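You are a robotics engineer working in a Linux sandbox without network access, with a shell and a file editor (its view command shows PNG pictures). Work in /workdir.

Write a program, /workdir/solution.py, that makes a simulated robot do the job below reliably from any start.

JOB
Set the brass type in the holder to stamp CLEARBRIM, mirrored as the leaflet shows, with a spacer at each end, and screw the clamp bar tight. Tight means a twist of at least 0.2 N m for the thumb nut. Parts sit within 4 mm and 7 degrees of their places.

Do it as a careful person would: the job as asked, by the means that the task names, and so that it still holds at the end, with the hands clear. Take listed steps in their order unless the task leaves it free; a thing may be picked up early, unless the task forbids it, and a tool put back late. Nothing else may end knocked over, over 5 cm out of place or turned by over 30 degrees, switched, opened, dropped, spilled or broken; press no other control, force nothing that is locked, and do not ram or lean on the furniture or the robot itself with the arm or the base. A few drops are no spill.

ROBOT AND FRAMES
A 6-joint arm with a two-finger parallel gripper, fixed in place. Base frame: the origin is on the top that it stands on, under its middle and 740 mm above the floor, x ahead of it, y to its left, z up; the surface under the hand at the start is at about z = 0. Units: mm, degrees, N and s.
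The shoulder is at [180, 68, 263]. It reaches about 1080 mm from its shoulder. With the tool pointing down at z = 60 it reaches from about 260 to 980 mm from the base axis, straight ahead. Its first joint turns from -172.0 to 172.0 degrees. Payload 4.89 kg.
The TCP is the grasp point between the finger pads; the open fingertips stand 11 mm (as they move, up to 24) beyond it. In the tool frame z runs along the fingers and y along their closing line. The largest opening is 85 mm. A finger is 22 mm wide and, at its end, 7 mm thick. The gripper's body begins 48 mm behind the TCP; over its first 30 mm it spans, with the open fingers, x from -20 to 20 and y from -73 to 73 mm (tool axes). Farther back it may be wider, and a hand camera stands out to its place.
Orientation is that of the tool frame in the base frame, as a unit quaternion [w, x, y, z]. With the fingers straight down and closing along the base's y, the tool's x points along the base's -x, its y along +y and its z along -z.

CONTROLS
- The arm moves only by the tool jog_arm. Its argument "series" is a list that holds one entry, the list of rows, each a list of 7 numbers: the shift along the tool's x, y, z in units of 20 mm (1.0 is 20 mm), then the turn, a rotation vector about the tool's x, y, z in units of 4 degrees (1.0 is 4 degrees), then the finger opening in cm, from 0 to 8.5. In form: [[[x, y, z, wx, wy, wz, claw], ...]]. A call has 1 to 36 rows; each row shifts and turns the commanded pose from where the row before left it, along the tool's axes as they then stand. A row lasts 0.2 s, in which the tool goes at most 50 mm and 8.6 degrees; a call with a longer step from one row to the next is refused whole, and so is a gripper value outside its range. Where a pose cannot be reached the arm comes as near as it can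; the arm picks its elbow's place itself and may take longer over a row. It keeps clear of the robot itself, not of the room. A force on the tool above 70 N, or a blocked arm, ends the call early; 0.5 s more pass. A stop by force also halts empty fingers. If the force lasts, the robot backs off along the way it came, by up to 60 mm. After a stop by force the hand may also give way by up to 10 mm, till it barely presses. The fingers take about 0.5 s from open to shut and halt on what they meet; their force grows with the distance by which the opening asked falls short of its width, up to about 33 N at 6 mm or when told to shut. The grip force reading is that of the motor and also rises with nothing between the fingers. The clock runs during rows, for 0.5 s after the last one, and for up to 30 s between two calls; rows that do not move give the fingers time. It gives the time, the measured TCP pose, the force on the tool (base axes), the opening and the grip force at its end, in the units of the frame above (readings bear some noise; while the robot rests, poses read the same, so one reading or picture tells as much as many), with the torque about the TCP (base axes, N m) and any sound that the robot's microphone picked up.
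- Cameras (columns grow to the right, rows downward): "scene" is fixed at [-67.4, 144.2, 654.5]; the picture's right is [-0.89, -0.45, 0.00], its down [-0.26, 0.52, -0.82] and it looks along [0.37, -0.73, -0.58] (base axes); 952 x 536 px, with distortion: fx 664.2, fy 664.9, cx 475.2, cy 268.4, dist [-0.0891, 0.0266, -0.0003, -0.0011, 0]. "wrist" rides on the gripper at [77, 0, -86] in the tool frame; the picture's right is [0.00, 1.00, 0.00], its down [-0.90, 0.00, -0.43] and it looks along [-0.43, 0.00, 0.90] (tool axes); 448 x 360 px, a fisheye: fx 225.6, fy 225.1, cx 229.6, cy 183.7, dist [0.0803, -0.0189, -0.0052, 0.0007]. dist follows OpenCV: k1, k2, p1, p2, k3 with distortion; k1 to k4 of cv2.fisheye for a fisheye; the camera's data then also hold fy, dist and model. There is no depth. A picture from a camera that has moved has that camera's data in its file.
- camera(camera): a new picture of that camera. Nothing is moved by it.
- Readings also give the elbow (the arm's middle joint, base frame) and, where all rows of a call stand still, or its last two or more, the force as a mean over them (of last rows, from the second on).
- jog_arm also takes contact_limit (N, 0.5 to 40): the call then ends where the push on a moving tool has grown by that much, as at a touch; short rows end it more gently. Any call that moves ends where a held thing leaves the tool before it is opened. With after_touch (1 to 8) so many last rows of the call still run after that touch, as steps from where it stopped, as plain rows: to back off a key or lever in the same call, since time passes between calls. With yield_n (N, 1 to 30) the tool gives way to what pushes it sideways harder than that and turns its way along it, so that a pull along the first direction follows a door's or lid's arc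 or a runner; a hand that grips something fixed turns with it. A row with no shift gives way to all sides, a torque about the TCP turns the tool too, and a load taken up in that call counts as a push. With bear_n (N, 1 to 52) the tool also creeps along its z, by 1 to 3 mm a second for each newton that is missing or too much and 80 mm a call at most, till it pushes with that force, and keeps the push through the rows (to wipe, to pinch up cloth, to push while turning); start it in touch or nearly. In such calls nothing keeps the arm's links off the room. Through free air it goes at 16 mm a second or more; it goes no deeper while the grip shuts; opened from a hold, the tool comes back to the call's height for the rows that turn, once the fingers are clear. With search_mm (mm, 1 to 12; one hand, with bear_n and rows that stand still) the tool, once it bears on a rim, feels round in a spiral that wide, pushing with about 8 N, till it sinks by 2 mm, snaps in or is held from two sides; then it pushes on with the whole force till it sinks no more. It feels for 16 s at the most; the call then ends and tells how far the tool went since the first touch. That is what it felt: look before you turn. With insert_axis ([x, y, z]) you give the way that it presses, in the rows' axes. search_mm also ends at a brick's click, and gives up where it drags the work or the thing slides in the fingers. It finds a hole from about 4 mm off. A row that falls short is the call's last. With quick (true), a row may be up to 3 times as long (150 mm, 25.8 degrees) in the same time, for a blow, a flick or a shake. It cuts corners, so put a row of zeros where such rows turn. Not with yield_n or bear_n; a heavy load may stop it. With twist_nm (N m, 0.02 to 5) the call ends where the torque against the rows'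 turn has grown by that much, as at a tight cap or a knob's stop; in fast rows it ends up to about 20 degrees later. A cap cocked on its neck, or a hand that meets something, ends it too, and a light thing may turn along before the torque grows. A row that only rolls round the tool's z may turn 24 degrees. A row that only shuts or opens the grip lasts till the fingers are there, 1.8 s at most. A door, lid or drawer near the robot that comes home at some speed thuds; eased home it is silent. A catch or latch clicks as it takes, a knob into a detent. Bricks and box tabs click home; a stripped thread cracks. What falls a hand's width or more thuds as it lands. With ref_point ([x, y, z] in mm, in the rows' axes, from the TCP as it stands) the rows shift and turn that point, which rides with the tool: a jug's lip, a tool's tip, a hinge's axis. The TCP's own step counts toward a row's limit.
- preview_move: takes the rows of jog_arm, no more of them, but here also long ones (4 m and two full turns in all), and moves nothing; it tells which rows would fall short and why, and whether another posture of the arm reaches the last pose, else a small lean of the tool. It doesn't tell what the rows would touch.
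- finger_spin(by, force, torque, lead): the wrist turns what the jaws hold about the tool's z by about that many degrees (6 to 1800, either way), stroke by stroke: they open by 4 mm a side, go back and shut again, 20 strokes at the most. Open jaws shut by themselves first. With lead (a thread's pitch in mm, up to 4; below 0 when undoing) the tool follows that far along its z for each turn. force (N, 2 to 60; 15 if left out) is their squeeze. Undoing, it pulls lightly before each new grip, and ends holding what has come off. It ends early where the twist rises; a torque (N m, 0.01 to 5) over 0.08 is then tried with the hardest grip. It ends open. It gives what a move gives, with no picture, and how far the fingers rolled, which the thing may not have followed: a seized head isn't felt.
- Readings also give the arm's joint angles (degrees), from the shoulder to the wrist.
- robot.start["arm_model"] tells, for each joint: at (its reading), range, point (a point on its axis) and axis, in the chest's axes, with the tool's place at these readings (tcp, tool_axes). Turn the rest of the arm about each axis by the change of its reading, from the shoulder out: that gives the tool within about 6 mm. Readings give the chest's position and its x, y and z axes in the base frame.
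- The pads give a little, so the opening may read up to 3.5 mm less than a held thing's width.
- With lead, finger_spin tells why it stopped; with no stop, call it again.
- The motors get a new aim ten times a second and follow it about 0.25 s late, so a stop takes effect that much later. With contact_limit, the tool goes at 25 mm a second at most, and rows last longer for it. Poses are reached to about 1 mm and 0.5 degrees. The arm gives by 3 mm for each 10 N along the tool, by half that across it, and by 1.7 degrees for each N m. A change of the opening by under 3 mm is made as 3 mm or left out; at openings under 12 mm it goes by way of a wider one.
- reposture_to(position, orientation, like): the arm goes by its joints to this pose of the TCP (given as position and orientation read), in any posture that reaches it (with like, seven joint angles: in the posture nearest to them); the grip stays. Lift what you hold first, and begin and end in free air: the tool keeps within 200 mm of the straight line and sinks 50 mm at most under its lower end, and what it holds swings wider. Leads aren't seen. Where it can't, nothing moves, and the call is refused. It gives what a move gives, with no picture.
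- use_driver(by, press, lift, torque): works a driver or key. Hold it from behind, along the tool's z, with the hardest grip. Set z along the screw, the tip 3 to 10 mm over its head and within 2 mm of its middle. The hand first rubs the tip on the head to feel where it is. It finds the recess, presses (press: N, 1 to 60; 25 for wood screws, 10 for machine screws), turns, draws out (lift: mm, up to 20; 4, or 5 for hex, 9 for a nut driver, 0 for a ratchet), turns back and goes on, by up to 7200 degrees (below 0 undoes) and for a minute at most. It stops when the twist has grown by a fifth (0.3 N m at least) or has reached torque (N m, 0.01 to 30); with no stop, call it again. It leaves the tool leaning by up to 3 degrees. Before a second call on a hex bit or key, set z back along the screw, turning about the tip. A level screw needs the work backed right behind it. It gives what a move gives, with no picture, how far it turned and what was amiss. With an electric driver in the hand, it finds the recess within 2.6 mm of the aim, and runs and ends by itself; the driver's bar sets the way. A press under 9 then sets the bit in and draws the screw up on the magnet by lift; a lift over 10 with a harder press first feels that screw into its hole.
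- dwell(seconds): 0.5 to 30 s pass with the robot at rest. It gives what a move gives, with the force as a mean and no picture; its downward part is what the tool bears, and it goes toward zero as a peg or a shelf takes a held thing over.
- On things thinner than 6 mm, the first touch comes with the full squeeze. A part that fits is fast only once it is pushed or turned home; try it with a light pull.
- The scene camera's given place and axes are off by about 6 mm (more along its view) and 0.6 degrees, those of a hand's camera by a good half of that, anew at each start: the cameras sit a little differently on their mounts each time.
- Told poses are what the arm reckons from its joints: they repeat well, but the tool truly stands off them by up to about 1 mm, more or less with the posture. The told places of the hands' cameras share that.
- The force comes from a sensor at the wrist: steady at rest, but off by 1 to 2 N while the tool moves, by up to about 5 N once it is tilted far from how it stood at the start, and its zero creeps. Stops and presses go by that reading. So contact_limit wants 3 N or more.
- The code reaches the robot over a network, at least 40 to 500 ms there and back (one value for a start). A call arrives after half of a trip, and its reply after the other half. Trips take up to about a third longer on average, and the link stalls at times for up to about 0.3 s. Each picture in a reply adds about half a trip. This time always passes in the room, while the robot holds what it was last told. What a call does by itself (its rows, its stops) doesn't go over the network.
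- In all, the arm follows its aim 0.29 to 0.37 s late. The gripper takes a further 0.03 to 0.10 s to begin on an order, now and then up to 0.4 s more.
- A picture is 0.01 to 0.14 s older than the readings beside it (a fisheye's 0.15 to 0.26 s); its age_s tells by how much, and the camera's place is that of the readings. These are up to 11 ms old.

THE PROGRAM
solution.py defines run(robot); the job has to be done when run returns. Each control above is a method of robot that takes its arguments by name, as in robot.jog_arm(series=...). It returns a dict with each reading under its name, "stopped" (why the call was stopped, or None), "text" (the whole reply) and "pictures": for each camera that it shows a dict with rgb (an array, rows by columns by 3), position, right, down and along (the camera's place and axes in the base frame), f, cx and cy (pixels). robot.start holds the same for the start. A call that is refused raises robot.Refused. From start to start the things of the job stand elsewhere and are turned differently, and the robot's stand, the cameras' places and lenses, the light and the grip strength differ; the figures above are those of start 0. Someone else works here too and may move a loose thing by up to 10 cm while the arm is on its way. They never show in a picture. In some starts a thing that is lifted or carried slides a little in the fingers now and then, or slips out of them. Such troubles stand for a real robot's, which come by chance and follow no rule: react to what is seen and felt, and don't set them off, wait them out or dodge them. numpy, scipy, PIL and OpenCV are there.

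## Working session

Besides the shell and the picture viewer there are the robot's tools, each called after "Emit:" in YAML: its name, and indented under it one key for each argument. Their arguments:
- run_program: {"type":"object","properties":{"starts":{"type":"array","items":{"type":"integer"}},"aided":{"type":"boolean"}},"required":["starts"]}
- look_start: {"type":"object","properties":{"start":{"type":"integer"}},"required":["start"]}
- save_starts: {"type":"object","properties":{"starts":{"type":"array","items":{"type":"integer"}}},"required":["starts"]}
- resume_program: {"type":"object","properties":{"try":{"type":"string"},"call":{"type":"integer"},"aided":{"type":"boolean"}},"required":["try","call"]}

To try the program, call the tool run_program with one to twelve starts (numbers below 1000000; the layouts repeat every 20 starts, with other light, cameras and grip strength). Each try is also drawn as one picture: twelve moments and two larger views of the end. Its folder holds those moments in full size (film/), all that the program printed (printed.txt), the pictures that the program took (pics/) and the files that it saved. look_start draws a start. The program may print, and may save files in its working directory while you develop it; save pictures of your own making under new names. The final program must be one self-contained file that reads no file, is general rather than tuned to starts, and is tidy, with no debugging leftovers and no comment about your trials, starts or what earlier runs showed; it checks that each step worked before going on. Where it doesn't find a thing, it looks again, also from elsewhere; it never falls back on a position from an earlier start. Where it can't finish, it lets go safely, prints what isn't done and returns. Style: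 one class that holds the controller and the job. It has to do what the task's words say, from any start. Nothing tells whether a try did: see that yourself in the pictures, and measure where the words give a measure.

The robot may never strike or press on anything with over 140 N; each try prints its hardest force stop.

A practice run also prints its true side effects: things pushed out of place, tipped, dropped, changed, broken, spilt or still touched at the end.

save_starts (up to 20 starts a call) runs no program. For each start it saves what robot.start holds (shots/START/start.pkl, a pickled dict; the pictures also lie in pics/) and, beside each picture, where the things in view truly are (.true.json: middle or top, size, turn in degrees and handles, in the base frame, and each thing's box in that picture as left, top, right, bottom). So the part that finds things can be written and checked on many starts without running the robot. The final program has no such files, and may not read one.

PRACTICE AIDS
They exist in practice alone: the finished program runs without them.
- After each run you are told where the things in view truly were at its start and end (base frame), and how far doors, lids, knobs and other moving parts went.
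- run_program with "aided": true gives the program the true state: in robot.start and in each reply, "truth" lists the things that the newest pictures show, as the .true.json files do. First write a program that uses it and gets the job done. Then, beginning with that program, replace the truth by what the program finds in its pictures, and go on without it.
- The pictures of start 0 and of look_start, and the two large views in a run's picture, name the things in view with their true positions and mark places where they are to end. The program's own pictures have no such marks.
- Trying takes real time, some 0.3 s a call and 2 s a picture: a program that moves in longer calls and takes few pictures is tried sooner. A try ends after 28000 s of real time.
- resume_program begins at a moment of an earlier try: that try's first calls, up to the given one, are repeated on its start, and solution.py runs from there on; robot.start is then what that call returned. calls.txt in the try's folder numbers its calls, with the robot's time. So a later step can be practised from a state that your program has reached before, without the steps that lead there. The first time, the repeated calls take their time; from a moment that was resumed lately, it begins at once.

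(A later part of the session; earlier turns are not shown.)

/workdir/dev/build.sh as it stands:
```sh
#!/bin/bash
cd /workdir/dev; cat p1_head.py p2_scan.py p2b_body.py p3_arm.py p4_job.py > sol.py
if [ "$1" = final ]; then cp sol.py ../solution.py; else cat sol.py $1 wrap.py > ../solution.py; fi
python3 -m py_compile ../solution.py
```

Emit:
run_program:
  starts: [108,109,110,111,112,113,114,115,120,121,122,123]
  aided: false

```text
start 108: the program ran to its end; ended at 1776 s after 783 calls; force stops 0; side effects: none; picture: runs/031_start108/film.png
truly, at the start (base frame, mm): end spacer middle [822.0, -133.0, 10.0], turned 178.0 degrees; letter c type middle [435.0, -162.0, 12.0], turned 69.0 degrees; letter l type middle [787.0, -211.0, 12.0], turned 127.0 degrees; letter e type middle [782.0, -127.0, 12.0], turned -48.0 degrees; letter a type middle [784.0, -284.0, 12.0], turned 30.0 degrees; letter r type middle [613.0, -119.0, 12.0], turned -177.0 degrees; letter b type middle [640.0, -166.0, 12.0], turned 3.0 degrees; letter r type middle [553.0, -292.0, 12.0], turned -119.0 degrees; letter i type middle [865.0, -195.0, 12.0], turned 0.0 degrees; letter m type middle [572.0, -150.0, 12.0], turned 158.0 degrees; end spacer middle [300.0, -57.0, 10.0], turned 4.0 degrees; clamp bar middle [557.0, -21.0, 6.0], turned 8.0 degrees; thumb nut middle [271.0, -324.0, 7.0], turned 39.0 degrees; thumb nut middle [939.0, -161.0, 7.0], turned -130.0 degrees; letter t type middle [375.0, -195.0, 12.0], turned -180.0 degrees; letter p type middle [687.0, -135.0, 12.0], turned 176.0 degrees
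truly, at the end (base frame, mm): end spacer middle [685.0, -240.0, 28.0], turned -179.0 degrees; letter c type middle [530.0, -240.0, 30.0], turned 180.0 degrees; letter l type middle [547.0, -240.0, 30.0], turned 180.0 degrees; letter e type middle [562.0, -240.0, 30.0], turned 180.0 degrees; letter a type middle [580.0, -240.0, 30.0], turned 180.0 degrees; letter r type middle [633.0, -240.0, 30.0], turned 180.0 degrees; letter b type middle [616.0, -240.0, 30.0], turned 180.0 degrees; letter r type middle [599.0, -240.0, 30.0], turned 180.0 degrees; letter i type middle [647.0, -240.0, 30.0], turned 180.0 degrees; letter m type middle [665.0, -240.0, 30.0], turned 180.0 degrees; end spacer middle [513.0, -240.0, 28.0], turned 0.0 degrees; clamp bar middle [600.0, -216.0, 20.0], turned 0.0 degrees; thumb nut middle [471.0, -216.0, 32.0], turned 134.0 degrees; thumb nut middle [729.0, -216.0, 32.0], turned -20.0 degrees; letter p type middle [687.0, -135.0, 12.0], turned 176.0 degrees; leaflet middle [793.0, -427.0, 133.0], turned -180.0 degrees
Mishap: the spacer did not reach the slot's floor
Mishap: the C slipped in the fingers
CLEARBRIM is set and clamped.

start 109: the program ran to its end; ended at 1315 s after 557 calls; force stops 0; side effects: none; picture: runs/031_start109/film.png
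truly, at the start (base frame, mm): end spacer middle [821.0, -294.0, 10.0], turned -34.0 degrees; letter c type middle [373.0, -43.0, 12.0], turned 71.0 degrees; letter l type middle [683.0, 9.0, 12.0], turned 159.0 degrees; letter e type middle [739.0, -190.0, 12.0], turned 155.0 degrees; letter a type middle [663.0, -285.0, 12.0], turned -150.0 degrees; letter r type middle [451.0, -123.0, 12.0], turned 16.0 degrees; letter b type middle [583.0, -102.0, 12.0], turned 11.0 degrees; letter r type middle [414.0, -261.0, 12.0], turned -141.0 degrees; letter i type middle [647.0, -30.0, 12.0], turned 167.0 degrees; letter m type middle [545.0, -53.0, 12.0], turned 16.0 degrees; end spacer middle [311.0, -218.0, 10.0], turned 62.0 degrees; clamp bar middle [435.0, 33.0, 6.0], turned -8.0 degrees; thumb nut middle [583.0, -240.0, 7.0], turned 119.0 degrees; thumb nut middle [804.0, -89.0, 7.0], turned 42.0 degrees; proof card middle [320.0, -409.0, 72.0], turned -180.0 degrees; leaflet middle [708.0, -450.0, 133.0], turned 175.0 degrees
truly, at the end (base frame, mm): end spacer middle [634.0, -190.0, 28.0], turned 0.0 degrees; letter c type middle [480.0, -190.0, 30.0], turned 180.0 degrees; letter l type middle [497.0, -190.0, 30.0], turned 180.0 degrees; letter e type middle [512.0, -190.0, 30.0], turned 180.0 degrees; letter a type middle [530.0, -190.0, 30.0], turned 180.0 degrees; letter r type middle [549.0, -190.0, 30.0], turned 180.0 degrees; letter b type middle [566.0, -190.0, 30.0], turned 180.0 degrees; letter r type middle [583.0, -190.0, 30.0], turned 180.0 degrees; letter i type middle [597.0, -190.0, 30.0], turned 180.0 degrees; letter m type middle [615.0, -190.0, 30.0], turned 180.0 degrees; end spacer middle [463.0, -190.0, 28.0], turned 0.0 degrees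; clamp bar middle [550.0, -166.0, 20.0], turned 180.0 degrees; thumb nut middle [421.0, -166.0, 32.0], turned 178.0 degrees; thumb nut middle [679.0, -166.0, 32.0], turned 140.0 degrees; letter p type middle [637.0, -85.0, 12.0], turned 176.0 degrees; leaflet middle [708.0, -450.0, 133.0], turned 175.0 degrees
CLEARBRIM is set and clamped.

start 110: the program ran to its end; ended at 2082 s after 1048 calls; force stops 0; side effects: none; picture: runs/031_start110/film.png
truly, at the start (base frame, mm): end spacer middle [881.0, -94.0, 10.0], turned -159.0 degrees; letter c type middle [464.0, -83.0, 12.0], turned -81.0 degrees; letter l type middle [837.0, -99.0, 12.0], turned -94.0 degrees; letter e type middle [897.0, -144.0, 12.0], turned 38.0 degrees; letter a type middle [785.0, -231.0, 12.0], turned -155.0 degrees; letter r type middle [520.0, -104.0, 12.0], turned 116.0 degrees; letter b type middle [642.0, -40.0, 12.0], turned 177.0 degrees; letter r type middle [432.0, -268.0, 12.0], turned 93.0 degrees; letter i type middle [773.0, -109.0, 12.0], turned 152.0 degrees; letter m type middle [567.0, -96.0, 12.0], turned -147.0 degrees; end spacer middle [322.0, -90.0, 10.0], turned -94.0 degrees; clamp bar middle [596.0, 74.0, 6.0], turned -163.0 degrees; thumb nut middle [336.0, -49.0, 7.0], turned -158.0 degrees; thumb nut middle [594.0, -258.0, 7.0], turned -2.0 degrees; proof card middle [370.0, -409.0, 72.0], turned -180.0 degrees; foil roll middle [100.0, -475.0, 40.0], turned -180.0 degrees
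truly, at the end (base frame, mm): end spacer middle [685.0, -190.0, 28.0], turned -180.0 degrees; letter c type middle [530.0, -190.0, 30.0], turned 180.0 degrees; letter l type middle [547.0, -190.0, 30.0], turned 180.0 degrees; letter e type middle [562.0, -190.0, 30.0], turned -180.0 degrees; letter a type middle [580.0, -190.0, 30.0], turned -180.0 degrees; letter r type middle [599.0, -190.0, 30.0], turned -180.0 degrees; letter b type middle [616.0, -190.0, 30.0], turned -180.0 degrees; letter r type middle [633.0, -190.0, 30.0], turned -180.0 degrees; letter i type middle [648.0, -190.0, 30.0], turned 0.0 degrees; letter m type middle [665.0, -190.0, 30.0], turned -180.0 degrees; end spacer middle [513.0, -190.0, 28.0], turned 0.0 degrees; clamp bar middle [600.0, -166.0, 20.0], turned -180.0 degrees; thumb nut middle [729.0, -166.0, 32.0], turned 69.0 degrees; thumb nut middle [471.0, -166.0, 32.0], turned -89.0 degrees; letter p type middle [687.0, -85.0, 12.0], turned 176.0 degrees; leaflet middle [750.0, -434.0, 133.0], turned -167.0 degrees
Mishap: the fingers did not get round the E
Mishap: the E did not reach the slot's floor
Mishap: the R slipped in the fingers
CLEARBRIM is set and clamped.

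start 111: the program ran to its end; ended at 1615 s after 722 calls; force stops 0; side effects: none; picture: runs/031_start111/film.png
truly, at the start (base frame, mm): end spacer middle [868.0, -315.0, 10.0], turned 175.0 degrees; letter c type middle [341.0, -141.0, 12.0], turned 77.0 degrees; letter l type middle [709.0, -51.0, 12.0], turned 10.0 degrees; letter e type middle [800.0, -276.0, 12.0], turned -170.0 degrees; letter a type middle [668.0, -309.0, 12.0], turned -74.0 degrees; letter r type middle [514.0, -139.0, 12.0], turned -47.0 degrees; letter b type middle [461.0, -172.0, 12.0], turned -167.0 degrees; letter r type middle [379.0, -316.0, 12.0], turned 150.0 degrees; letter i type middle [754.0, -84.0, 12.0], turned 146.0 degrees; letter m type middle [531.0, -91.0, 12.0], turned -146.0 degrees; end spacer middle [227.0, -47.0, 10.0], turned -50.0 degrees; clamp bar middle [500.0, -10.0, 6.0], turned -10.0 degrees; thumb nut middle [505.0, -287.0, 7.0], turned 125.0 degrees; thumb nut middle [699.0, -148.0, 7.0], turned -172.0 degrees; proof card middle [320.0, -459.0, 72.0], turned -180.0 degrees; letter t type middle [325.0, -195.0, 12.0], turned -180.0 degrees
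truly, at the end (base frame, mm): end spacer middle [634.0, -240.0, 28.0], turned -180.0 degrees; letter c type middle [480.0, -240.0, 30.0], turned -180.0 degrees; letter l type middle [497.0, -240.0, 30.0], turned -180.0 degrees; letter e type middle [512.0, -240.0, 30.0], turned -180.0 degrees; letter a type middle [530.0, -240.0, 30.0], turned -180.0 degrees; letter r type middle [548.0, -240.0, 30.0], turned -180.0 degrees; letter b type middle [566.0, -240.0, 30.0], turned -180.0 degrees; letter r type middle [583.0, -240.0, 30.0], turned -180.0 degrees; letter i type middle [597.0, -240.0, 30.0], turned -180.0 degrees; letter m type middle [615.0, -240.0, 30.0], turned -180.0 degrees; end spacer middle [463.0, -240.0, 28.0], turned -180.0 degrees; clamp bar middle [550.0, -216.0, 20.0], turned -180.0 degrees; thumb nut middle [421.0, -216.0, 32.0], turned -166.0 degrees; thumb nut middle [679.0, -216.0, 32.0], turned -95.0 degrees; letter p type middle [637.0, -135.0, 12.0], turned 176.0 degrees; letter t type middle [325.0, -195.0, 12.0], turned -180.0 degrees
Mishap: the I did not reach the slot's floor
CLEARBRIM is set and clamped.

start 112: the program ran to its end; ended at 1232 s after 566 calls; force stops 0; side effects: none; picture: runs/031_start112/film.png
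truly, at the start (base frame, mm): end spacer middle [850.0, -411.0, 10.0], turned -162.0 degrees; letter c type middle [360.0, -192.0, 12.0], turned 152.0 degrees; letter l type middle [678.0, -117.0, 12.0], turned -171.0 degrees; letter e type middle [656.0, -363.0, 12.0], turned 107.0 degrees; letter a type middle [759.0, -377.0, 12.0], turned 35.0 degrees; letter r type middle [470.0, -165.0, 12.0], turned 90.0 degrees; letter b type middle [562.0, -216.0, 12.0], turned 154.0 degrees; letter r type middle [448.0, -398.0, 12.0], turned -134.0 degrees; letter i type middle [806.0, -335.0, 12.0], turned 109.0 degrees; letter m type middle [475.0, -223.0, 12.0], turned 155.0 degrees; end spacer middle [319.0, -391.0, 10.0], turned -158.0 degrees; clamp bar middle [461.0, -75.0, 6.0], turned 11.0 degrees; thumb nut middle [541.0, -376.0, 7.0], turned 141.0 degrees; thumb nut middle [896.0, -249.0, 7.0], turned -78.0 degrees; proof card middle [320.0, -509.0, 72.0], turned -180.0 degrees; letter t type middle [325.0, -245.0, 12.0], turned -180.0 degrees
truly, at the end (base frame, mm): end spacer middle [634.0, -290.0, 28.0], turned 180.0 degrees; letter c type middle [480.0, -290.0, 30.0], turned 180.0 degrees; letter l type middle [497.0, -290.0, 30.0], turned 180.0 degrees; letter e type middle [512.0, -290.0, 30.0], turned 180.0 degrees; letter a type middle [530.0, -290.0, 30.0], turned 180.0 degrees; letter r type middle [583.0, -290.0, 30.0], turned 180.0 degrees; letter b type middle [566.0, -290.0, 30.0], turned 180.0 degrees; letter r type middle [549.0, -290.0, 30.0], turned 180.0 degrees; letter i type middle [597.0, -290.0, 30.0], turned 0.0 degrees; letter m type middle [615.0, -290.0, 30.0], turned 180.0 degrees; end spacer middle [463.0, -290.0, 28.0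], turned 0.0 degrees; clamp bar middle [550.0, -266.0, 20.0], turned 0.0 degrees; thumb nut middle [421.0, -266.0, 32.0], turned -138.0 degrees; thumb nut middle [679.0, -266.0, 32.0], turned 23.0 degrees; letter p type middle [637.0, -185.0, 12.0], turned 176.0 degrees; letter t type middle [325.0, -245.0, 12.0], turned -180.0 degrees
CLEARBRIM is set and clamped.

start 113: the program ran to its end; ended at 1793 s after 747 calls; force stops 0; side effects: none; picture: runs/031_start113/film.png
truly, at the start (base frame, mm): end spacer middle [818.0, -368.0, 10.0], turned -46.0 degrees; letter c type middle [270.0, -312.0, 12.0], turned -80.0 degrees; letter l type middle [705.0, -267.0, 12.0], turned 12.0 degrees; letter e type middle [747.0, -334.0, 12.0], turned 7.0 degrees; letter a type middle [583.0, -453.0, 12.0], turned 8.0 degrees; letter r type middle [322.0, -151.0, 12.0], turned -5.0 degrees; letter b type middle [547.0, -210.0, 12.0], turned 98.0 degrees; letter r type middle [231.0, -204.0, 12.0], turned -52.0 degrees; letter i type middle [701.0, -176.0, 12.0], turned 76.0 degrees; letter m type middle [511.0, -155.0, 12.0], turned 100.0 degrees; end spacer middle [162.0, -327.0, 10.0], turned 170.0 degrees; clamp bar middle [370.0, -59.0, 6.0], turned 159.0 degrees; thumb nut middle [317.0, -391.0, 7.0], turned -4.0 degrees; thumb nut middle [476.0, -395.0, 7.0], turned 70.0 degrees; proof card middle [270.0, -509.0, 72.0], turned -180.0 degrees; letter t type middle [275.0, -245.0, 12.0], turned -180.0 degrees
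truly, at the end (base frame, mm): end spacer middle [584.0, -290.0, 28.0], turned 0.0 degrees; letter c type middle [430.0, -290.0, 30.0], turned -180.0 degrees; letter l type middle [447.0, -290.0, 30.0], turned -180.0 degrees; letter e type middle [462.0, -290.0, 30.0], turned -180.0 degrees; letter a type middle [480.0, -290.0, 30.0], turned -180.0 degrees; letter r type middle [499.0, -290.0, 30.0], turned -180.0 degrees; letter b type middle [516.0, -290.0, 30.0], turned -180.0 degrees; letter r type middle [533.0, -290.0, 30.0], turned -180.0 degrees; letter i type middle [548.0, -290.0, 30.0], turned 0.0 degrees; letter m type middle [565.0, -290.0, 30.0], turned -180.0 degrees; end spacer middle [413.0, -290.0, 28.0], turned 0.0 degrees; clamp bar middle [501.0, -265.0, 20.0], turned -180.0 degrees; thumb nut middle [371.0, -266.0, 32.0], turned -96.0 degrees; thumb nut middle [629.0, -266.0, 32.0], turned -157.0 degrees; letter p type middle [587.0, -185.0, 12.0], turned 176.0 degrees; letter t type middle [275.0, -245.0, 12.0], turned -180.0 degrees
Mishap: the missing A was not found
CLEARBRIM is set and clamped.

start 114: the program ran to its end; ended at 2084 s after 1134 calls; force stops 0; side effects: none; picture: runs/031_start114/film.png
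truly, at the start (base frame, mm): end spacer middle [708.0, -287.0, 10.0], turned -46.0 degrees; letter c type middle [438.0, -296.0, 12.0], turned 39.0 degrees; letter l type middle [736.0, -219.0, 12.0], turned -134.0 degrees; letter e type middle [790.0, -169.0, 12.0], turned 133.0 degrees; letter a type middle [766.0, -341.0, 12.0], turned 16.0 degrees; letter r type middle [382.0, -173.0, 12.0], turned 165.0 degrees; letter b type middle [575.0, -173.0, 12.0], turned 31.0 degrees; letter r type middle [263.0, -161.0, 12.0], turned -23.0 degrees; letter i type middle [699.0, -142.0, 12.0], turned 50.0 degrees; letter m type middle [519.0, -131.0, 12.0], turned -157.0 degrees; end spacer middle [202.0, -184.0, 10.0], turned -150.0 degrees; clamp bar middle [576.0, 7.0, 6.0], turned -37.0 degrees; thumb nut middle [348.0, -59.0, 7.0], turned -106.0 degrees; thumb nut middle [767.0, -90.0, 7.0], turned -64.0 degrees; proof card middle [320.0, -459.0, 72.0], turned -180.0 degrees; letter t type middle [325.0, -195.0, 12.0], turned -180.0 degrees
truly, at the end (base frame, mm): end spacer middle [634.0, -240.0, 28.0], turned 180.0 degrees; letter c type middle [480.0, -240.0, 30.0], turned -180.0 degrees; letter l type middle [497.0, -240.0, 30.0], turned -180.0 degrees; letter e type middle [512.0, -240.0, 30.0], turned 180.0 degrees; letter a type middle [530.0, -240.0, 30.0], turned 180.0 degrees; letter r type middle [549.0, -240.0, 30.0], turned 180.0 degrees; letter b type middle [566.0, -240.0, 30.0], turned 180.0 degrees; letter r type middle [583.0, -240.0, 30.0], turned 180.0 degrees; letter i type middle [597.0, -240.0, 30.0], turned 0.0 degrees; letter m type middle [615.0, -240.0, 30.0], turned 180.0 degrees; end spacer middle [463.0, -240.0, 28.0], turned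 -180.0 degrees; clamp bar middle [550.0, -216.0, 20.0], turned 180.0 degrees; thumb nut middle [421.0, -216.0, 32.0], turned -45.0 degrees; thumb nut middle [679.0, -216.0, 32.0], turned -61.0 degrees; letter p type middle [637.0, -135.0, 12.0], turned 176.0 degrees; leaflet middle [691.0, -533.0, 133.0], turned 178.0 degrees
Mishap: the fingers did not get round the spacer
Mishap: the fingers did not get round the spacer
Mishap: the fingers did not get round the spacer
Mishap: the fingers closed beside the spacer
Mishap: the spacer slipped in the fingers
Mishap: the nut slid in the fingers
CLEARBRIM is set and clamped.

start 115: the program ran to its end; ended at 1462 s after 646 calls; force stops 0; side effects: none; picture: runs/031_start115/film.png
truly, at the start (base frame, mm): end spacer middle [957.0, -260.0, 10.0], turned -58.0 degrees; letter c type middle [459.0, -43.0, 12.0], turned -102.0 degrees; letter l type middle [804.0, -150.0, 12.0], turned -160.0 degrees; letter e type middle [831.0, -343.0, 12.0], turned -82.0 degrees; letter a type middle [896.0, -300.0, 12.0], turned 59.0 degrees; letter r type middle [560.0, -167.0, 12.0], turned 37.0 degrees; letter b type middle [620.0, -119.0, 12.0], turned -160.0 degrees; letter r type middle [403.0, -247.0, 12.0], turned -179.0 degrees; letter i type middle [744.0, -160.0, 12.0], turned 165.0 degrees; letter m type middle [576.0, -122.0, 12.0], turned -114.0 degrees; end spacer middle [336.0, -364.0, 10.0], turned -84.0 degrees; clamp bar middle [662.0, -50.0, 6.0], turned -7.0 degrees; thumb nut middle [440.0, -172.0, 7.0], turned 104.0 degrees; thumb nut middle [911.0, -136.0, 7.0], turned -123.0 degrees; proof card middle [370.0, -459.0, 72.0], turned -180.0 degrees; letter t type middle [375.0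, -195.0, 12.0], turned -180.0 degrees
truly, at the end (base frame, mm): end spacer middle [684.0, -240.0, 28.0], turned 0.0 degrees; letter c type middle [530.0, -240.0, 30.0], turned -180.0 degrees; letter l type middle [547.0, -240.0, 30.0], turned -180.0 degrees; letter e type middle [562.0, -240.0, 30.0], turned -180.0 degrees; letter a type middle [580.0, -240.0, 30.0], turned -180.0 degrees; letter r type middle [598.0, -240.0, 30.0], turned -180.0 degrees; letter b type middle [616.0, -240.0, 30.0], turned -180.0 degrees; letter r type middle [633.0, -240.0, 30.0], turned -180.0 degrees; letter i type middle [647.0, -240.0, 30.0], turned 0.0 degrees; letter m type middle [665.0, -240.0, 30.0], turned -180.0 degrees; end spacer middle [513.0, -240.0, 28.0], turned -180.0 degrees; clamp bar middle [600.0, -216.0, 20.0], turned 0.0 degrees; thumb nut middle [471.0, -216.0, 32.0], turned 116.0 degrees; thumb nut middle [729.0, -216.0, 32.0], turned -7.0 degrees; letter p type middle [687.0, -135.0, 12.0], turned 176.0 degrees; leaflet middle [736.0, -534.0, 133.0], turned -179.0 degrees
CLEARBRIM is set and clamped.

start 120: the program ran to its end; ended at 1659 s after 686 calls; force stops 0; side effects: none; picture: runs/031_start120/film.png
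truly, at the start (base frame, mm): end spacer middle [331.0, -318.0, 10.0], turned -61.0 degrees; letter c type middle [159.0, -766.0, 12.0], turned -169.0 degrees; letter l type middle [124.0, -412.0, 12.0], turned 54.0 degrees; letter e type middle [237.0, -400.0, 12.0], turned 73.0 degrees; letter a type middle [316.0, -454.0, 12.0], turned -104.0 degrees; letter r type middle [122.0, -676.0, 12.0], turned -77.0 degrees; letter b type middle [125.0, -577.0, 12.0], turned -30.0 degrees; letter r type middle [161.0, -877.0, 12.0], turned -149.0 degrees; letter i type middle [150.0, -481.0, 12.0], turned -74.0 degrees; letter m type middle [159.0, -631.0, 12.0], turned -93.0 degrees; end spacer middle [252.0, -792.0, 10.0], turned -39.0 degrees; clamp bar middle [54.0, -659.0, 6.0], turned -98.0 degrees; thumb nut middle [306.0, -877.0, 7.0], turned 108.0 degrees; thumb nut middle [305.0, -271.0, 7.0], turned 20.0 degrees; letter p type middle [135.0, -513.0, 12.0], turned -94.0 degrees; letter t type middle [195.0, -825.0, 12.0], turned -90.0 degrees
truly, at the end (base frame, mm): end spacer middle [240.0, -516.0, 28.0], turned -90.0 degrees; letter c type middle [240.0, -670.0, 30.0], turned -90.0 degrees; letter l type middle [240.0, -653.0, 30.0], turned -90.0 degrees; letter e type middle [240.0, -638.0, 30.0], turned -90.0 degrees; letter a type middle [240.0, -620.0, 30.0], turned -90.0 degrees; letter r type middle [240.0, -602.0, 30.0], turned -90.0 degrees; letter b type middle [240.0, -584.0, 30.0], turned -90.0 degrees; letter r type middle [240.0, -567.0, 30.0], turned -90.0 degrees; letter i type middle [240.0, -553.0, 30.0], turned -90.0 degrees; letter m type middle [240.0, -535.0, 30.0], turned -90.0 degrees; end spacer middle [240.0, -687.0, 28.0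], turned 90.0 degrees; clamp bar middle [215.0, -600.0, 20.0], turned -90.0 degrees; thumb nut middle [216.0, -729.0, 32.0], turned -4.0 degrees; thumb nut middle [216.0, -471.0, 32.0], turned -6.0 degrees; letter p type middle [135.0, -513.0, 12.0], turned -94.0 degrees; letter t type middle [195.0, -825.0, 12.0], turned -90.0 degrees
Mishap: the C slipped in the fingers
CLEARBRIM is set and clamped.

start 121: the program ran to its end; ended at 1164 s after 556 calls; force stops 0; side effects: none; picture: runs/031_start121/film.png
truly, at the start (base frame, mm): end spacer middle [685.0, -335.0, 10.0], turned -68.0 degrees; letter c type middle [369.0, -153.0, 12.0], turned 143.0 degrees; letter l type middle [738.0, -128.0, 12.0], turned -64.0 degrees; letter e type middle [743.0, -238.0, 12.0], turned -156.0 degrees; letter a type middle [795.0, -347.0, 12.0], turned -165.0 degrees; letter r type middle [472.0, -164.0, 12.0], turned 162.0 degrees; letter b type middle [509.0, -120.0, 12.0], turned -82.0 degrees; letter r type middle [423.0, -139.0, 12.0], turned 154.0 degrees; letter i type middle [751.0, -183.0, 12.0], turned 150.0 degrees; letter m type middle [531.0, -162.0, 12.0], turned 166.0 degrees; end spacer middle [290.0, -229.0, 10.0], turned 88.0 degrees; clamp bar middle [535.0, -38.0, 6.0], turned 171.0 degrees; thumb nut middle [256.0, -355.0, 7.0], turned -70.0 degrees; thumb nut middle [900.0, -337.0, 7.0], turned -174.0 degrees; proof card middle [320.0, -459.0, 72.0], turned -180.0 degrees; leaflet middle [773.0, -485.0, 133.0], turned 177.0 degrees
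truly, at the end (base frame, mm): end spacer middle [634.0, -240.0, 28.0], turned 0.0 degrees; letter c type middle [480.0, -240.0, 30.0], turned -180.0 degrees; letter l type middle [497.0, -240.0, 30.0], turned -180.0 degrees; letter e type middle [512.0, -240.0, 30.0], turned -180.0 degrees; letter a type middle [530.0, -240.0, 30.0], turned -180.0 degrees; letter r type middle [548.0, -240.0, 30.0], turned -180.0 degrees; letter b type middle [566.0, -240.0, 30.0], turned -180.0 degrees; letter r type middle [583.0, -240.0, 30.0], turned -180.0 degrees; letter i type middle [597.0, -240.0, 30.0], turned 0.0 degrees; letter m type middle [615.0, -240.0, 30.0], turned -180.0 degrees; end spacer middle [463.0, -240.0, 28.0], turned 0.0 degrees; clamp bar middle [550.0, -216.0, 20.0], turned 180.0 degrees; thumb nut middle [421.0, -216.0, 32.0], turned 39.0 degrees; thumb nut middle [679.0, -216.0, 32.0], turned -54.0 degrees; letter p type middle [637.0, -135.0, 12.0], turned 176.0 degrees; letter t type middle [325.0, -195.0, 12.0], turned -180.0 degrees
CLEARBRIM is set and clamped.

start 122: the program ran to its end; ended at 1246 s after 569 calls; force stops 0; side effects: none; picture: runs/031_start122/film.png
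truly, at the start (base frame, mm): end spacer middle [772.0, -152.0, 10.0], turned -104.0 degrees; letter c type middle [586.0, -169.0, 12.0], turned -134.0 degrees; letter l type middle [733.0, -127.0, 12.0], turned 90.0 degrees; letter e type middle [708.0, -359.0, 12.0], turned -178.0 degrees; letter a type middle [795.0, -301.0, 12.0], turned -114.0 degrees; letter r type middle [535.0, -128.0, 12.0], turned 149.0 degrees; letter b type middle [637.0, -173.0, 12.0], turned -162.0 degrees; letter r type middle [452.0, -160.0, 12.0], turned -7.0 degrees; letter i type middle [754.0, -286.0, 12.0], turned 157.0 degrees; letter m type middle [580.0, -92.0, 12.0], turned -29.0 degrees; end spacer middle [298.0, -336.0, 10.0], turned 49.0 degrees; clamp bar middle [706.0, 10.0, 6.0], turned 18.0 degrees; thumb nut middle [377.0, -310.0, 7.0], turned 0.0 degrees; thumb nut middle [840.0, -110.0, 7.0], turned 152.0 degrees; letter p type middle [687.0, -135.0, 12.0], turned 176.0 degrees; letter t type middle [375.0, -195.0, 12.0], turned -180.0 degrees
truly, at the end (base frame, mm): end spacer middle [684.0, -240.0, 28.0], turned -180.0 degrees; letter c type middle [530.0, -240.0, 30.0], turned -180.0 degrees; letter l type middle [547.0, -240.0, 30.0], turned -180.0 degrees; letter e type middle [562.0, -240.0, 30.0], turned -180.0 degrees; letter a type middle [580.0, -240.0, 30.0], turned -180.0 degrees; letter r type middle [599.0, -240.0, 30.0], turned -180.0 degrees; letter b type middle [616.0, -240.0, 30.0], turned -180.0 degrees; letter r type middle [633.0, -240.0, 30.0], turned -180.0 degrees; letter i type middle [648.0, -240.0, 30.0], turned 0.0 degrees; letter m type middle [665.0, -240.0, 30.0], turned -180.0 degrees; end spacer middle [513.0, -240.0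, 28.0], turned 0.0 degrees; clamp bar middle [600.0, -216.0, 20.0], turned 180.0 degrees; thumb nut middle [471.0, -216.0, 32.0], turned 87.0 degrees; thumb nut middle [729.0, -216.0, 32.0], turned -108.0 degrees; letter p type middle [687.0, -135.0, 12.0], turned 176.0 degrees; leaflet middle [763.0, -500.0, 133.0], turned 179.0 degrees
CLEARBRIM is set and clamped.

start 123: the program ran to its end; ended at 2167 s after 1051 calls; force stops 0; side effects: none; picture: runs/031_start123/film.png
truly, at the start (base frame, mm): end spacer middle [556.0, -765.0, 10.0], turned 173.0 degrees; letter c type middle [233.0, -408.0, 12.0], turned 162.0 degrees; letter l type middle [417.0, -736.0, 12.0], turned -64.0 degrees; letter e type middle [321.0, -755.0, 12.0], turned 125.0 degrees; letter a type middle [345.0, -837.0, 12.0], turned 21.0 degrees; letter r type middle [322.0, -485.0, 12.0], turned 30.0 degrees; letter b type middle [263.0, -484.0, 12.0], turned 159.0 degrees; letter r type middle [208.0, -455.0, 12.0], turned 73.0 degrees; letter i type middle [288.0, -780.0, 12.0], turned -76.0 degrees; letter m type middle [300.0, -527.0, 12.0], turned 145.0 degrees; end spacer middle [65.0, -528.0, 10.0], turned 169.0 degrees; clamp bar middle [388.0, -377.0, 6.0], turned 142.0 degrees; thumb nut middle [178.0, -280.0, 7.0], turned -58.0 degrees; thumb nut middle [533.0, -645.0, 7.0], turned -79.0 degrees; letter p type middle [390.0, -581.0, 12.0], turned 131.0 degrees; letter t type middle [127.0, -403.0, 12.0], turned 135.0 degrees
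truly, at the end (base frame, mm): end spacer middle [193.0, -533.0, 28.0], turned 135.0 degrees; letter c type middle [205.0, -544.0, 30.0], turned 135.0 degrees; letter l type middle [217.0, -556.0, 30.0], turned 135.0 degrees; letter e type middle [228.0, -567.0, 30.0], turned 135.0 degrees; letter a type middle [241.0, -579.0, 30.0], turned 135.0 degrees; letter r type middle [254.0, -593.0, 30.0], turned 135.0 degrees; letter b type middle [266.0, -605.0, 30.0], turned 135.0 degrees; letter r type middle [278.0, -617.0, 30.0], turned 135.0 degrees; letter i type middle [288.0, -628.0, 30.0], turned -45.0 degrees; letter m type middle [300.0, -640.0, 30.0], turned 135.0 degrees; end spacer middle [314.0, -654.0, 28.0], turned -45.0 degrees; clamp bar middle [272.0, -577.0, 20.0], turned -45.0 degrees; thumb nut middle [181.0, -486.0, 32.0], turned 12.0 degrees; thumb nut middle [363.0, -668.0, 32.0], turned 9.0 degrees; letter p type middle [390.0, -581.0, 12.0], turned 131.0 degrees; leaflet middle [198.0, -883.0, 133.0], turned 136.0 degrees
Mishap: the E slipped in the fingers
Mishap: the spacer slipped in the fingers
CLEARBRIM is set and clamped.
```

```bash
cd /workdir/runs; ls 031_start108 031_start108/film | head -40; ls 031_start108/pics | wc -l; sed -n 100,125p 031_start108/calls.txt | cut -c1-200; cat 031_start108/printed.txt
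```

```text
031_start108:
calls.txt
film
film.png
pics
printed.txt
solution.py

031_start108/film:
00_0s.png
01_43s.png
02_111s.png
03_164s.png
04_250s.png
05_407s.png
06_562s.png
07_867s.png
08_1017s.png
09_1192s.png
10_1515s.png
11_1776s.png
282
100 183.2 s preview_move
101 183.6 s preview_move
102 190.4 s jog_arm
103 190.8 s camera
104 211.4 s preview_move
105 211.8 s preview_move
106 212.2 s preview_move
107 212.5 s preview_move
108 212.9 s preview_move
109 213.2 s preview_move
110 216.9 s jog_arm
111 218.3 s jog_arm
112 223.4 s jog_arm
113 224.9 s jog_arm
114 226.3 s jog_arm
115 228.2 s jog_arm
116 228.6 s preview_move
117 232.0 s jog_arm
118 236.1 s jog_arm
119 238.5 s jog_arm
120 240.0 s jog_arm
121 241.5 s jog_arm
122 243.3 s jog_arm
123 244.8 s jog_arm
124 246.0 s jog_arm
125 246.4 s preview_move
Mishap: the spacer did not reach the slot's floor
Mishap: the C slipped in the fingers
CLEARBRIM is set and clamped.
```

View /workdir/runs/031_start114/film.png

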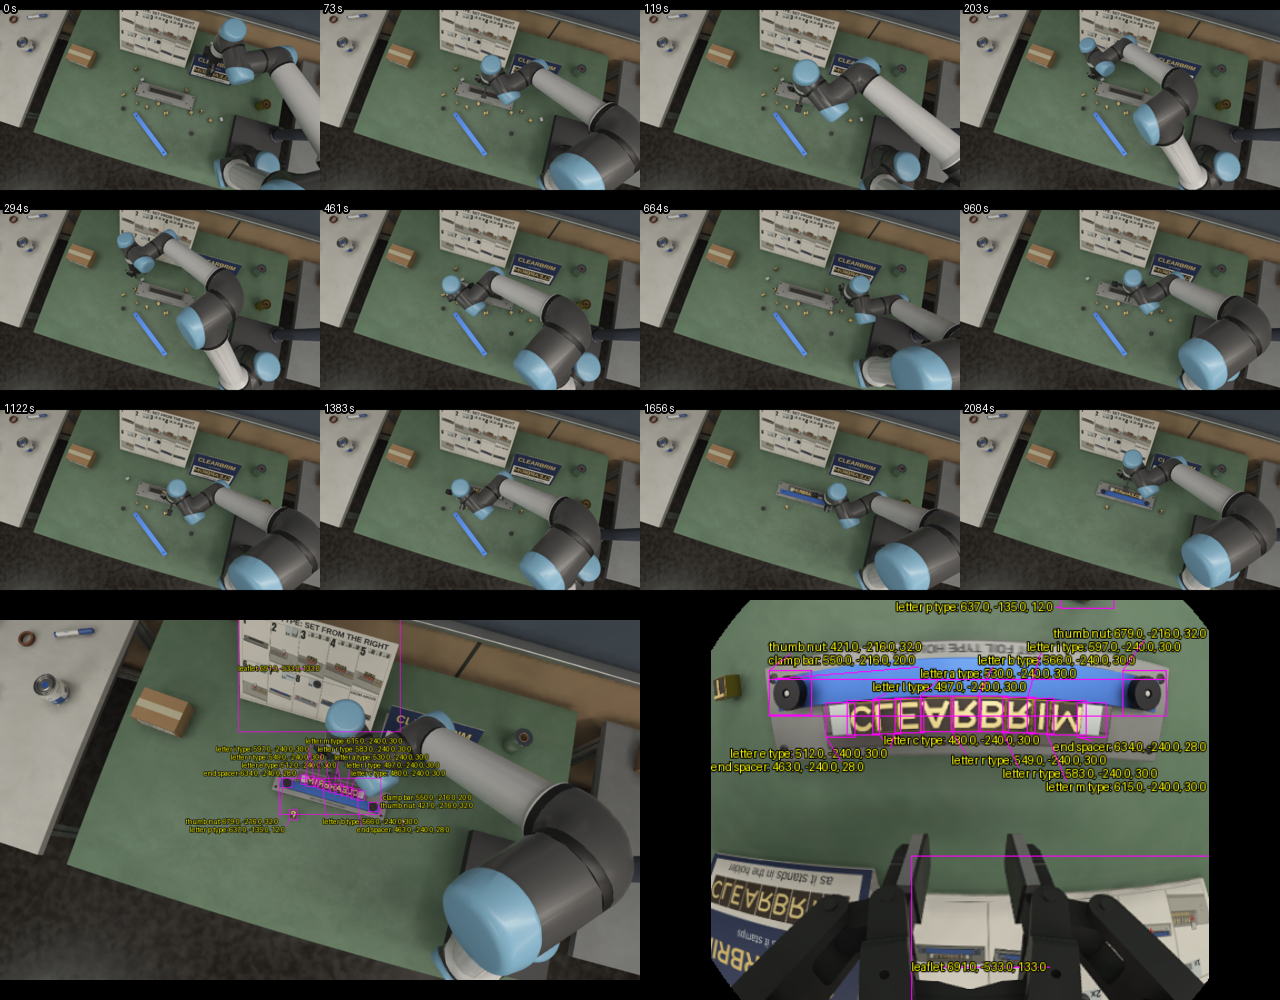

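```bash
cd /workdir/dev; cat x_n.py; ./build.sh x_n.py
```

```text
MAXCALLS=2200
```

Emit:
run_program:
  starts: [108,110,111,113,114]
  aided: true

```text
start 108: the program ran to its end; ended at 3004 s after 1154 calls; force stops 0; side effects: none; picture: runs/032_start108/film.png
truly, at the start (base frame, mm): end spacer middle [822.0, -133.0, 10.0], turned 178.0 degrees; letter c type middle [435.0, -162.0, 12.0], turned 69.0 degrees; letter l type middle [787.0, -211.0, 12.0], turned 127.0 degrees; letter e type middle [782.0, -127.0, 12.0], turned -48.0 degrees; letter a type middle [784.0, -284.0, 12.0], turned 30.0 degrees; letter r type middle [613.0, -119.0, 12.0], turned -177.0 degrees; letter b type middle [640.0, -166.0, 12.0], turned 3.0 degrees; letter r type middle [553.0, -292.0, 12.0], turned -119.0 degrees; letter i type middle [865.0, -195.0, 12.0], turned 0.0 degrees; letter m type middle [572.0, -150.0, 12.0], turned 158.0 degrees; end spacer middle [300.0, -57.0, 10.0], turned 4.0 degrees; clamp bar middle [557.0, -21.0, 6.0], turned 8.0 degrees; thumb nut middle [271.0, -324.0, 7.0], turned 39.0 degrees; thumb nut middle [939.0, -161.0, 7.0], turned -130.0 degrees; letter t type middle [375.0, -195.0, 12.0], turned -180.0 degrees; letter p type middle [687.0, -135.0, 12.0], turned 176.0 degrees
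truly, at the end (base frame, mm): end spacer middle [684.0, -240.0, 28.0], turned 0.0 degrees; letter c type middle [530.0, -240.0, 30.0], turned -180.0 degrees; letter l type middle [547.0, -240.0, 30.0], turned -180.0 degrees; letter e type middle [562.0, -240.0, 30.0], turned -180.0 degrees; letter a type middle [580.0, -240.0, 30.0], turned -180.0 degrees; letter r type middle [633.0, -240.0, 30.0], turned 180.0 degrees; letter b type middle [616.0, -240.0, 30.0], turned 180.0 degrees; letter r type middle [599.0, -240.0, 30.0], turned 180.0 degrees; letter i type middle [647.0, -240.0, 30.0], turned 180.0 degrees; letter m type middle [665.0, -240.0, 30.0], turned 180.0 degrees; end spacer middle [513.0, -240.0, 28.0], turned -180.0 degrees; clamp bar middle [600.0, -216.0, 20.0], turned 0.0 degrees; thumb nut middle [471.0, -216.0, 32.0], turned 135.0 degrees; thumb nut middle [729.0, -216.0, 32.0], turned -17.0 degrees; letter p type middle [687.0, -135.0, 12.0], turned 176.0 degrees; leaflet middle [793.0, -427.0, 133.0], turned -180.0 degrees
Mishap: the C slipped in the fingers
Mishap: the I slipped in the fingers
Mishap: the spacer did not reach the slot's floor
Mishap: the nut is not tight
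Mishap: the nut is not tight
CLEARBRIM is set and clamped.

start 110: the program ran to its end; ended at 1636 s after 787 calls; force stops 0; side effects: none; picture: runs/032_start110/film.png
truly, at the start (base frame, mm): end spacer middle [881.0, -94.0, 10.0], turned -159.0 degrees; letter c type middle [464.0, -83.0, 12.0], turned -81.0 degrees; letter l type middle [837.0, -99.0, 12.0], turned -94.0 degrees; letter e type middle [897.0, -144.0, 12.0], turned 38.0 degrees; letter a type middle [785.0, -231.0, 12.0], turned -155.0 degrees; letter r type middle [520.0, -104.0, 12.0], turned 116.0 degrees; letter b type middle [642.0, -40.0, 12.0], turned 177.0 degrees; letter r type middle [432.0, -268.0, 12.0], turned 93.0 degrees; letter i type middle [773.0, -109.0, 12.0], turned 152.0 degrees; letter m type middle [567.0, -96.0, 12.0], turned -147.0 degrees; end spacer middle [322.0, -90.0, 10.0], turned -94.0 degrees; clamp bar middle [596.0, 74.0, 6.0], turned -163.0 degrees; thumb nut middle [336.0, -49.0, 7.0], turned -158.0 degrees; thumb nut middle [594.0, -258.0, 7.0], turned -2.0 degrees; proof card middle [370.0, -409.0, 72.0], turned -180.0 degrees; foil roll middle [100.0, -475.0, 40.0], turned -180.0 degrees
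truly, at the end (base frame, mm): end spacer middle [684.0, -190.0, 28.0], turned -180.0 degrees; letter c type middle [530.0, -190.0, 30.0], turned -180.0 degrees; letter l type middle [547.0, -190.0, 30.0], turned 180.0 degrees; letter e type middle [562.0, -190.0, 30.0], turned 180.0 degrees; letter a type middle [580.0, -190.0, 30.0], turned 180.0 degrees; letter r type middle [599.0, -190.0, 30.0], turned 180.0 degrees; letter b type middle [616.0, -190.0, 30.0], turned 180.0 degrees; letter r type middle [633.0, -190.0, 30.0], turned 180.0 degrees; letter i type middle [647.0, -190.0, 30.0], turned 0.0 degrees; letter m type middle [665.0, -190.0, 30.0], turned 180.0 degrees; end spacer middle [513.0, -190.0, 28.0], turned 0.0 degrees; clamp bar middle [600.0, -166.0, 20.0], turned 180.0 degrees; thumb nut middle [729.0, -166.0, 32.0], turned 93.0 degrees; thumb nut middle [471.0, -166.0, 32.0], turned -115.0 degrees; letter p type middle [687.0, -85.0, 12.0], turned 176.0 degrees; leaflet middle [750.0, -434.0, 133.0], turned -167.0 degrees
Mishap: the E did not reach the slot's floor
CLEARBRIM is set and clamped.

start 111: the program ran to its end; ended at 1608 s after 717 calls; force stops 0; side effects: none; picture: runs/032_start111/film.png
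truly, at the start (base frame, mm): end spacer middle [868.0, -315.0, 10.0], turned 175.0 degrees; letter c type middle [341.0, -141.0, 12.0], turned 77.0 degrees; letter l type middle [709.0, -51.0, 12.0], turned 10.0 degrees; letter e type middle [800.0, -276.0, 12.0], turned -170.0 degrees; letter a type middle [668.0, -309.0, 12.0], turned -74.0 degrees; letter r type middle [514.0, -139.0, 12.0], turned -47.0 degrees; letter b type middle [461.0, -172.0, 12.0], turned -167.0 degrees; letter r type middle [379.0, -316.0, 12.0], turned 150.0 degrees; letter i type middle [754.0, -84.0, 12.0], turned 146.0 degrees; letter m type middle [531.0, -91.0, 12.0], turned -146.0 degrees; end spacer middle [227.0, -47.0, 10.0], turned -50.0 degrees; clamp bar middle [500.0, -10.0, 6.0], turned -10.0 degrees; thumb nut middle [505.0, -287.0, 7.0], turned 125.0 degrees; thumb nut middle [699.0, -148.0, 7.0], turned -172.0 degrees; proof card middle [320.0, -459.0, 72.0], turned -180.0 degrees; letter t type middle [325.0, -195.0, 12.0], turned -180.0 degrees
truly, at the end (base frame, mm): end spacer middle [635.0, -240.0, 28.0], turned 0.0 degrees; letter c type middle [480.0, -240.0, 30.0], turned 180.0 degrees; letter l type middle [497.0, -240.0, 30.0], turned 180.0 degrees; letter e type middle [512.0, -240.0, 30.0], turned 180.0 degrees; letter a type middle [530.0, -240.0, 30.0], turned -180.0 degrees; letter r type middle [549.0, -240.0, 30.0], turned -180.0 degrees; letter b type middle [566.0, -240.0, 30.0], turned -180.0 degrees; letter r type middle [583.0, -240.0, 30.0], turned -180.0 degrees; letter i type middle [597.0, -240.0, 30.0], turned 0.0 degrees; letter m type middle [615.0, -240.0, 30.0], turned 180.0 degrees; end spacer middle [463.0, -240.0, 28.0],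 turned 0.0 degrees; clamp bar middle [550.0, -216.0, 20.0], turned 0.0 degrees; thumb nut middle [421.0, -216.0, 32.0], turned -174.0 degrees; thumb nut middle [679.0, -216.0, 32.0], turned -62.0 degrees; letter p type middle [637.0, -135.0, 12.0], turned 176.0 degrees; letter t type middle [325.0, -195.0, 12.0], turned -180.0 degrees
Mishap: the M slipped in the fingers
CLEARBRIM is set and clamped.

start 113: the program ran to its end; ended at 1781 s after 746 calls; force stops 0; side effects: none; picture: runs/032_start113/film.png
truly, at the start (base frame, mm): end spacer middle [818.0, -368.0, 10.0], turned -46.0 degrees; letter c type middle [270.0, -312.0, 12.0], turned -80.0 degrees; letter l type middle [705.0, -267.0, 12.0], turned 12.0 degrees; letter e type middle [747.0, -334.0, 12.0], turned 7.0 degrees; letter a type middle [583.0, -453.0, 12.0], turned 8.0 degrees; letter r type middle [322.0, -151.0, 12.0], turned -5.0 degrees; letter b type middle [547.0, -210.0, 12.0], turned 98.0 degrees; letter r type middle [231.0, -204.0, 12.0], turned -52.0 degrees; letter i type middle [701.0, -176.0, 12.0], turned 76.0 degrees; letter m type middle [511.0, -155.0, 12.0], turned 100.0 degrees; end spacer middle [162.0, -327.0, 10.0], turned 170.0 degrees; clamp bar middle [370.0, -59.0, 6.0], turned 159.0 degrees; thumb nut middle [317.0, -391.0, 7.0], turned -4.0 degrees; thumb nut middle [476.0, -395.0, 7.0], turned 70.0 degrees; proof card middle [270.0, -509.0, 72.0], turned -180.0 degrees; letter t type middle [275.0, -245.0, 12.0], turned -180.0 degrees
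truly, at the end (base frame, mm): end spacer middle [584.0, -290.0, 28.0], turned -180.0 degrees; letter c type middle [430.0, -290.0, 30.0], turned -180.0 degrees; letter l type middle [447.0, -290.0, 30.0], turned -180.0 degrees; letter e type middle [462.0, -290.0, 30.0], turned -180.0 degrees; letter a type middle [480.0, -290.0, 30.0], turned -180.0 degrees; letter r type middle [499.0, -290.0, 30.0], turned -180.0 degrees; letter b type middle [516.0, -290.0, 30.0], turned -180.0 degrees; letter r type middle [533.0, -290.0, 30.0], turned -180.0 degrees; letter i type middle [547.0, -290.0, 30.0], turned 0.0 degrees; letter m type middle [565.0, -290.0, 30.0], turned -180.0 degrees; end spacer middle [413.0, -290.0, 28.0], turned 0.0 degrees; clamp bar middle [500.0, -266.0, 20.0], turned -180.0 degrees; thumb nut middle [371.0, -266.0, 32.0], turned 84.0 degrees; thumb nut middle [629.0, -266.0, 32.0], turned -115.0 degrees; letter p type middle [587.0, -185.0, 12.0], turned 176.0 degrees; letter t type middle [275.0, -245.0, 12.0], turned -180.0 degrees
Mishap: the missing A was not found
CLEARBRIM is set and clamped.

start 114: the program ran to its end; ended at 2019 s after 1076 calls; force stops 0; side effects: none; picture: runs/032_start114/film.png
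truly, at the start (base frame, mm): end spacer middle [708.0, -287.0, 10.0], turned -46.0 degrees; letter c type middle [438.0, -296.0, 12.0], turned 39.0 degrees; letter l type middle [736.0, -219.0, 12.0], turned -134.0 degrees; letter e type middle [790.0, -169.0, 12.0], turned 133.0 degrees; letter a type middle [766.0, -341.0, 12.0], turned 16.0 degrees; letter r type middle [382.0, -173.0, 12.0], turned 165.0 degrees; letter b type middle [575.0, -173.0, 12.0], turned 31.0 degrees; letter r type middle [263.0, -161.0, 12.0], turned -23.0 degrees; letter i type middle [699.0, -142.0, 12.0], turned 50.0 degrees; letter m type middle [519.0, -131.0, 12.0], turned -157.0 degrees; end spacer middle [202.0, -184.0, 10.0], turned -150.0 degrees; clamp bar middle [576.0, 7.0, 6.0], turned -37.0 degrees; thumb nut middle [348.0, -59.0, 7.0], turned -106.0 degrees; thumb nut middle [767.0, -90.0, 7.0], turned -64.0 degrees; proof card middle [320.0, -459.0, 72.0], turned -180.0 degrees; letter t type middle [325.0, -195.0, 12.0], turned -180.0 degrees
truly, at the end (base frame, mm): end spacer middle [463.0, -240.0, 28.0], turned -180.0 degrees; letter c type middle [480.0, -240.0, 30.0], turned -180.0 degrees; letter l type middle [497.0, -240.0, 30.0], turned -180.0 degrees; letter e type middle [512.0, -240.0, 30.0], turned -180.0 degrees; letter a type middle [530.0, -240.0, 30.0], turned -180.0 degrees; letter r type middle [549.0, -240.0, 30.0], turned -180.0 degrees; letter b type middle [566.0, -240.0, 30.0], turned -180.0 degrees; letter r type middle [583.0, -240.0, 30.0], turned -180.0 degrees; letter i type middle [597.0, -240.0, 30.0], turned 0.0 degrees; letter m type middle [615.0, -240.0, 30.0], turned -180.0 degrees; end spacer middle [634.0, -240.0, 28.0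], turned 180.0 degrees; clamp bar middle [550.0, -215.0, 20.0], turned 0.0 degrees; thumb nut middle [421.0, -216.0, 32.0], turned -45.0 degrees; thumb nut middle [679.0, -216.0, 32.0], turned 42.0 degrees; letter p type middle [637.0, -135.0, 12.0], turned 176.0 degrees; leaflet middle [691.0, -533.0, 133.0], turned 178.0 degrees
Mishap: the fingers did not get round the spacer
Mishap: the fingers did not get round the spacer
Mishap: the fingers did not get round the spacer
Mishap: the spacer did not reach the slot's floor
CLEARBRIM is set and clamped.
```

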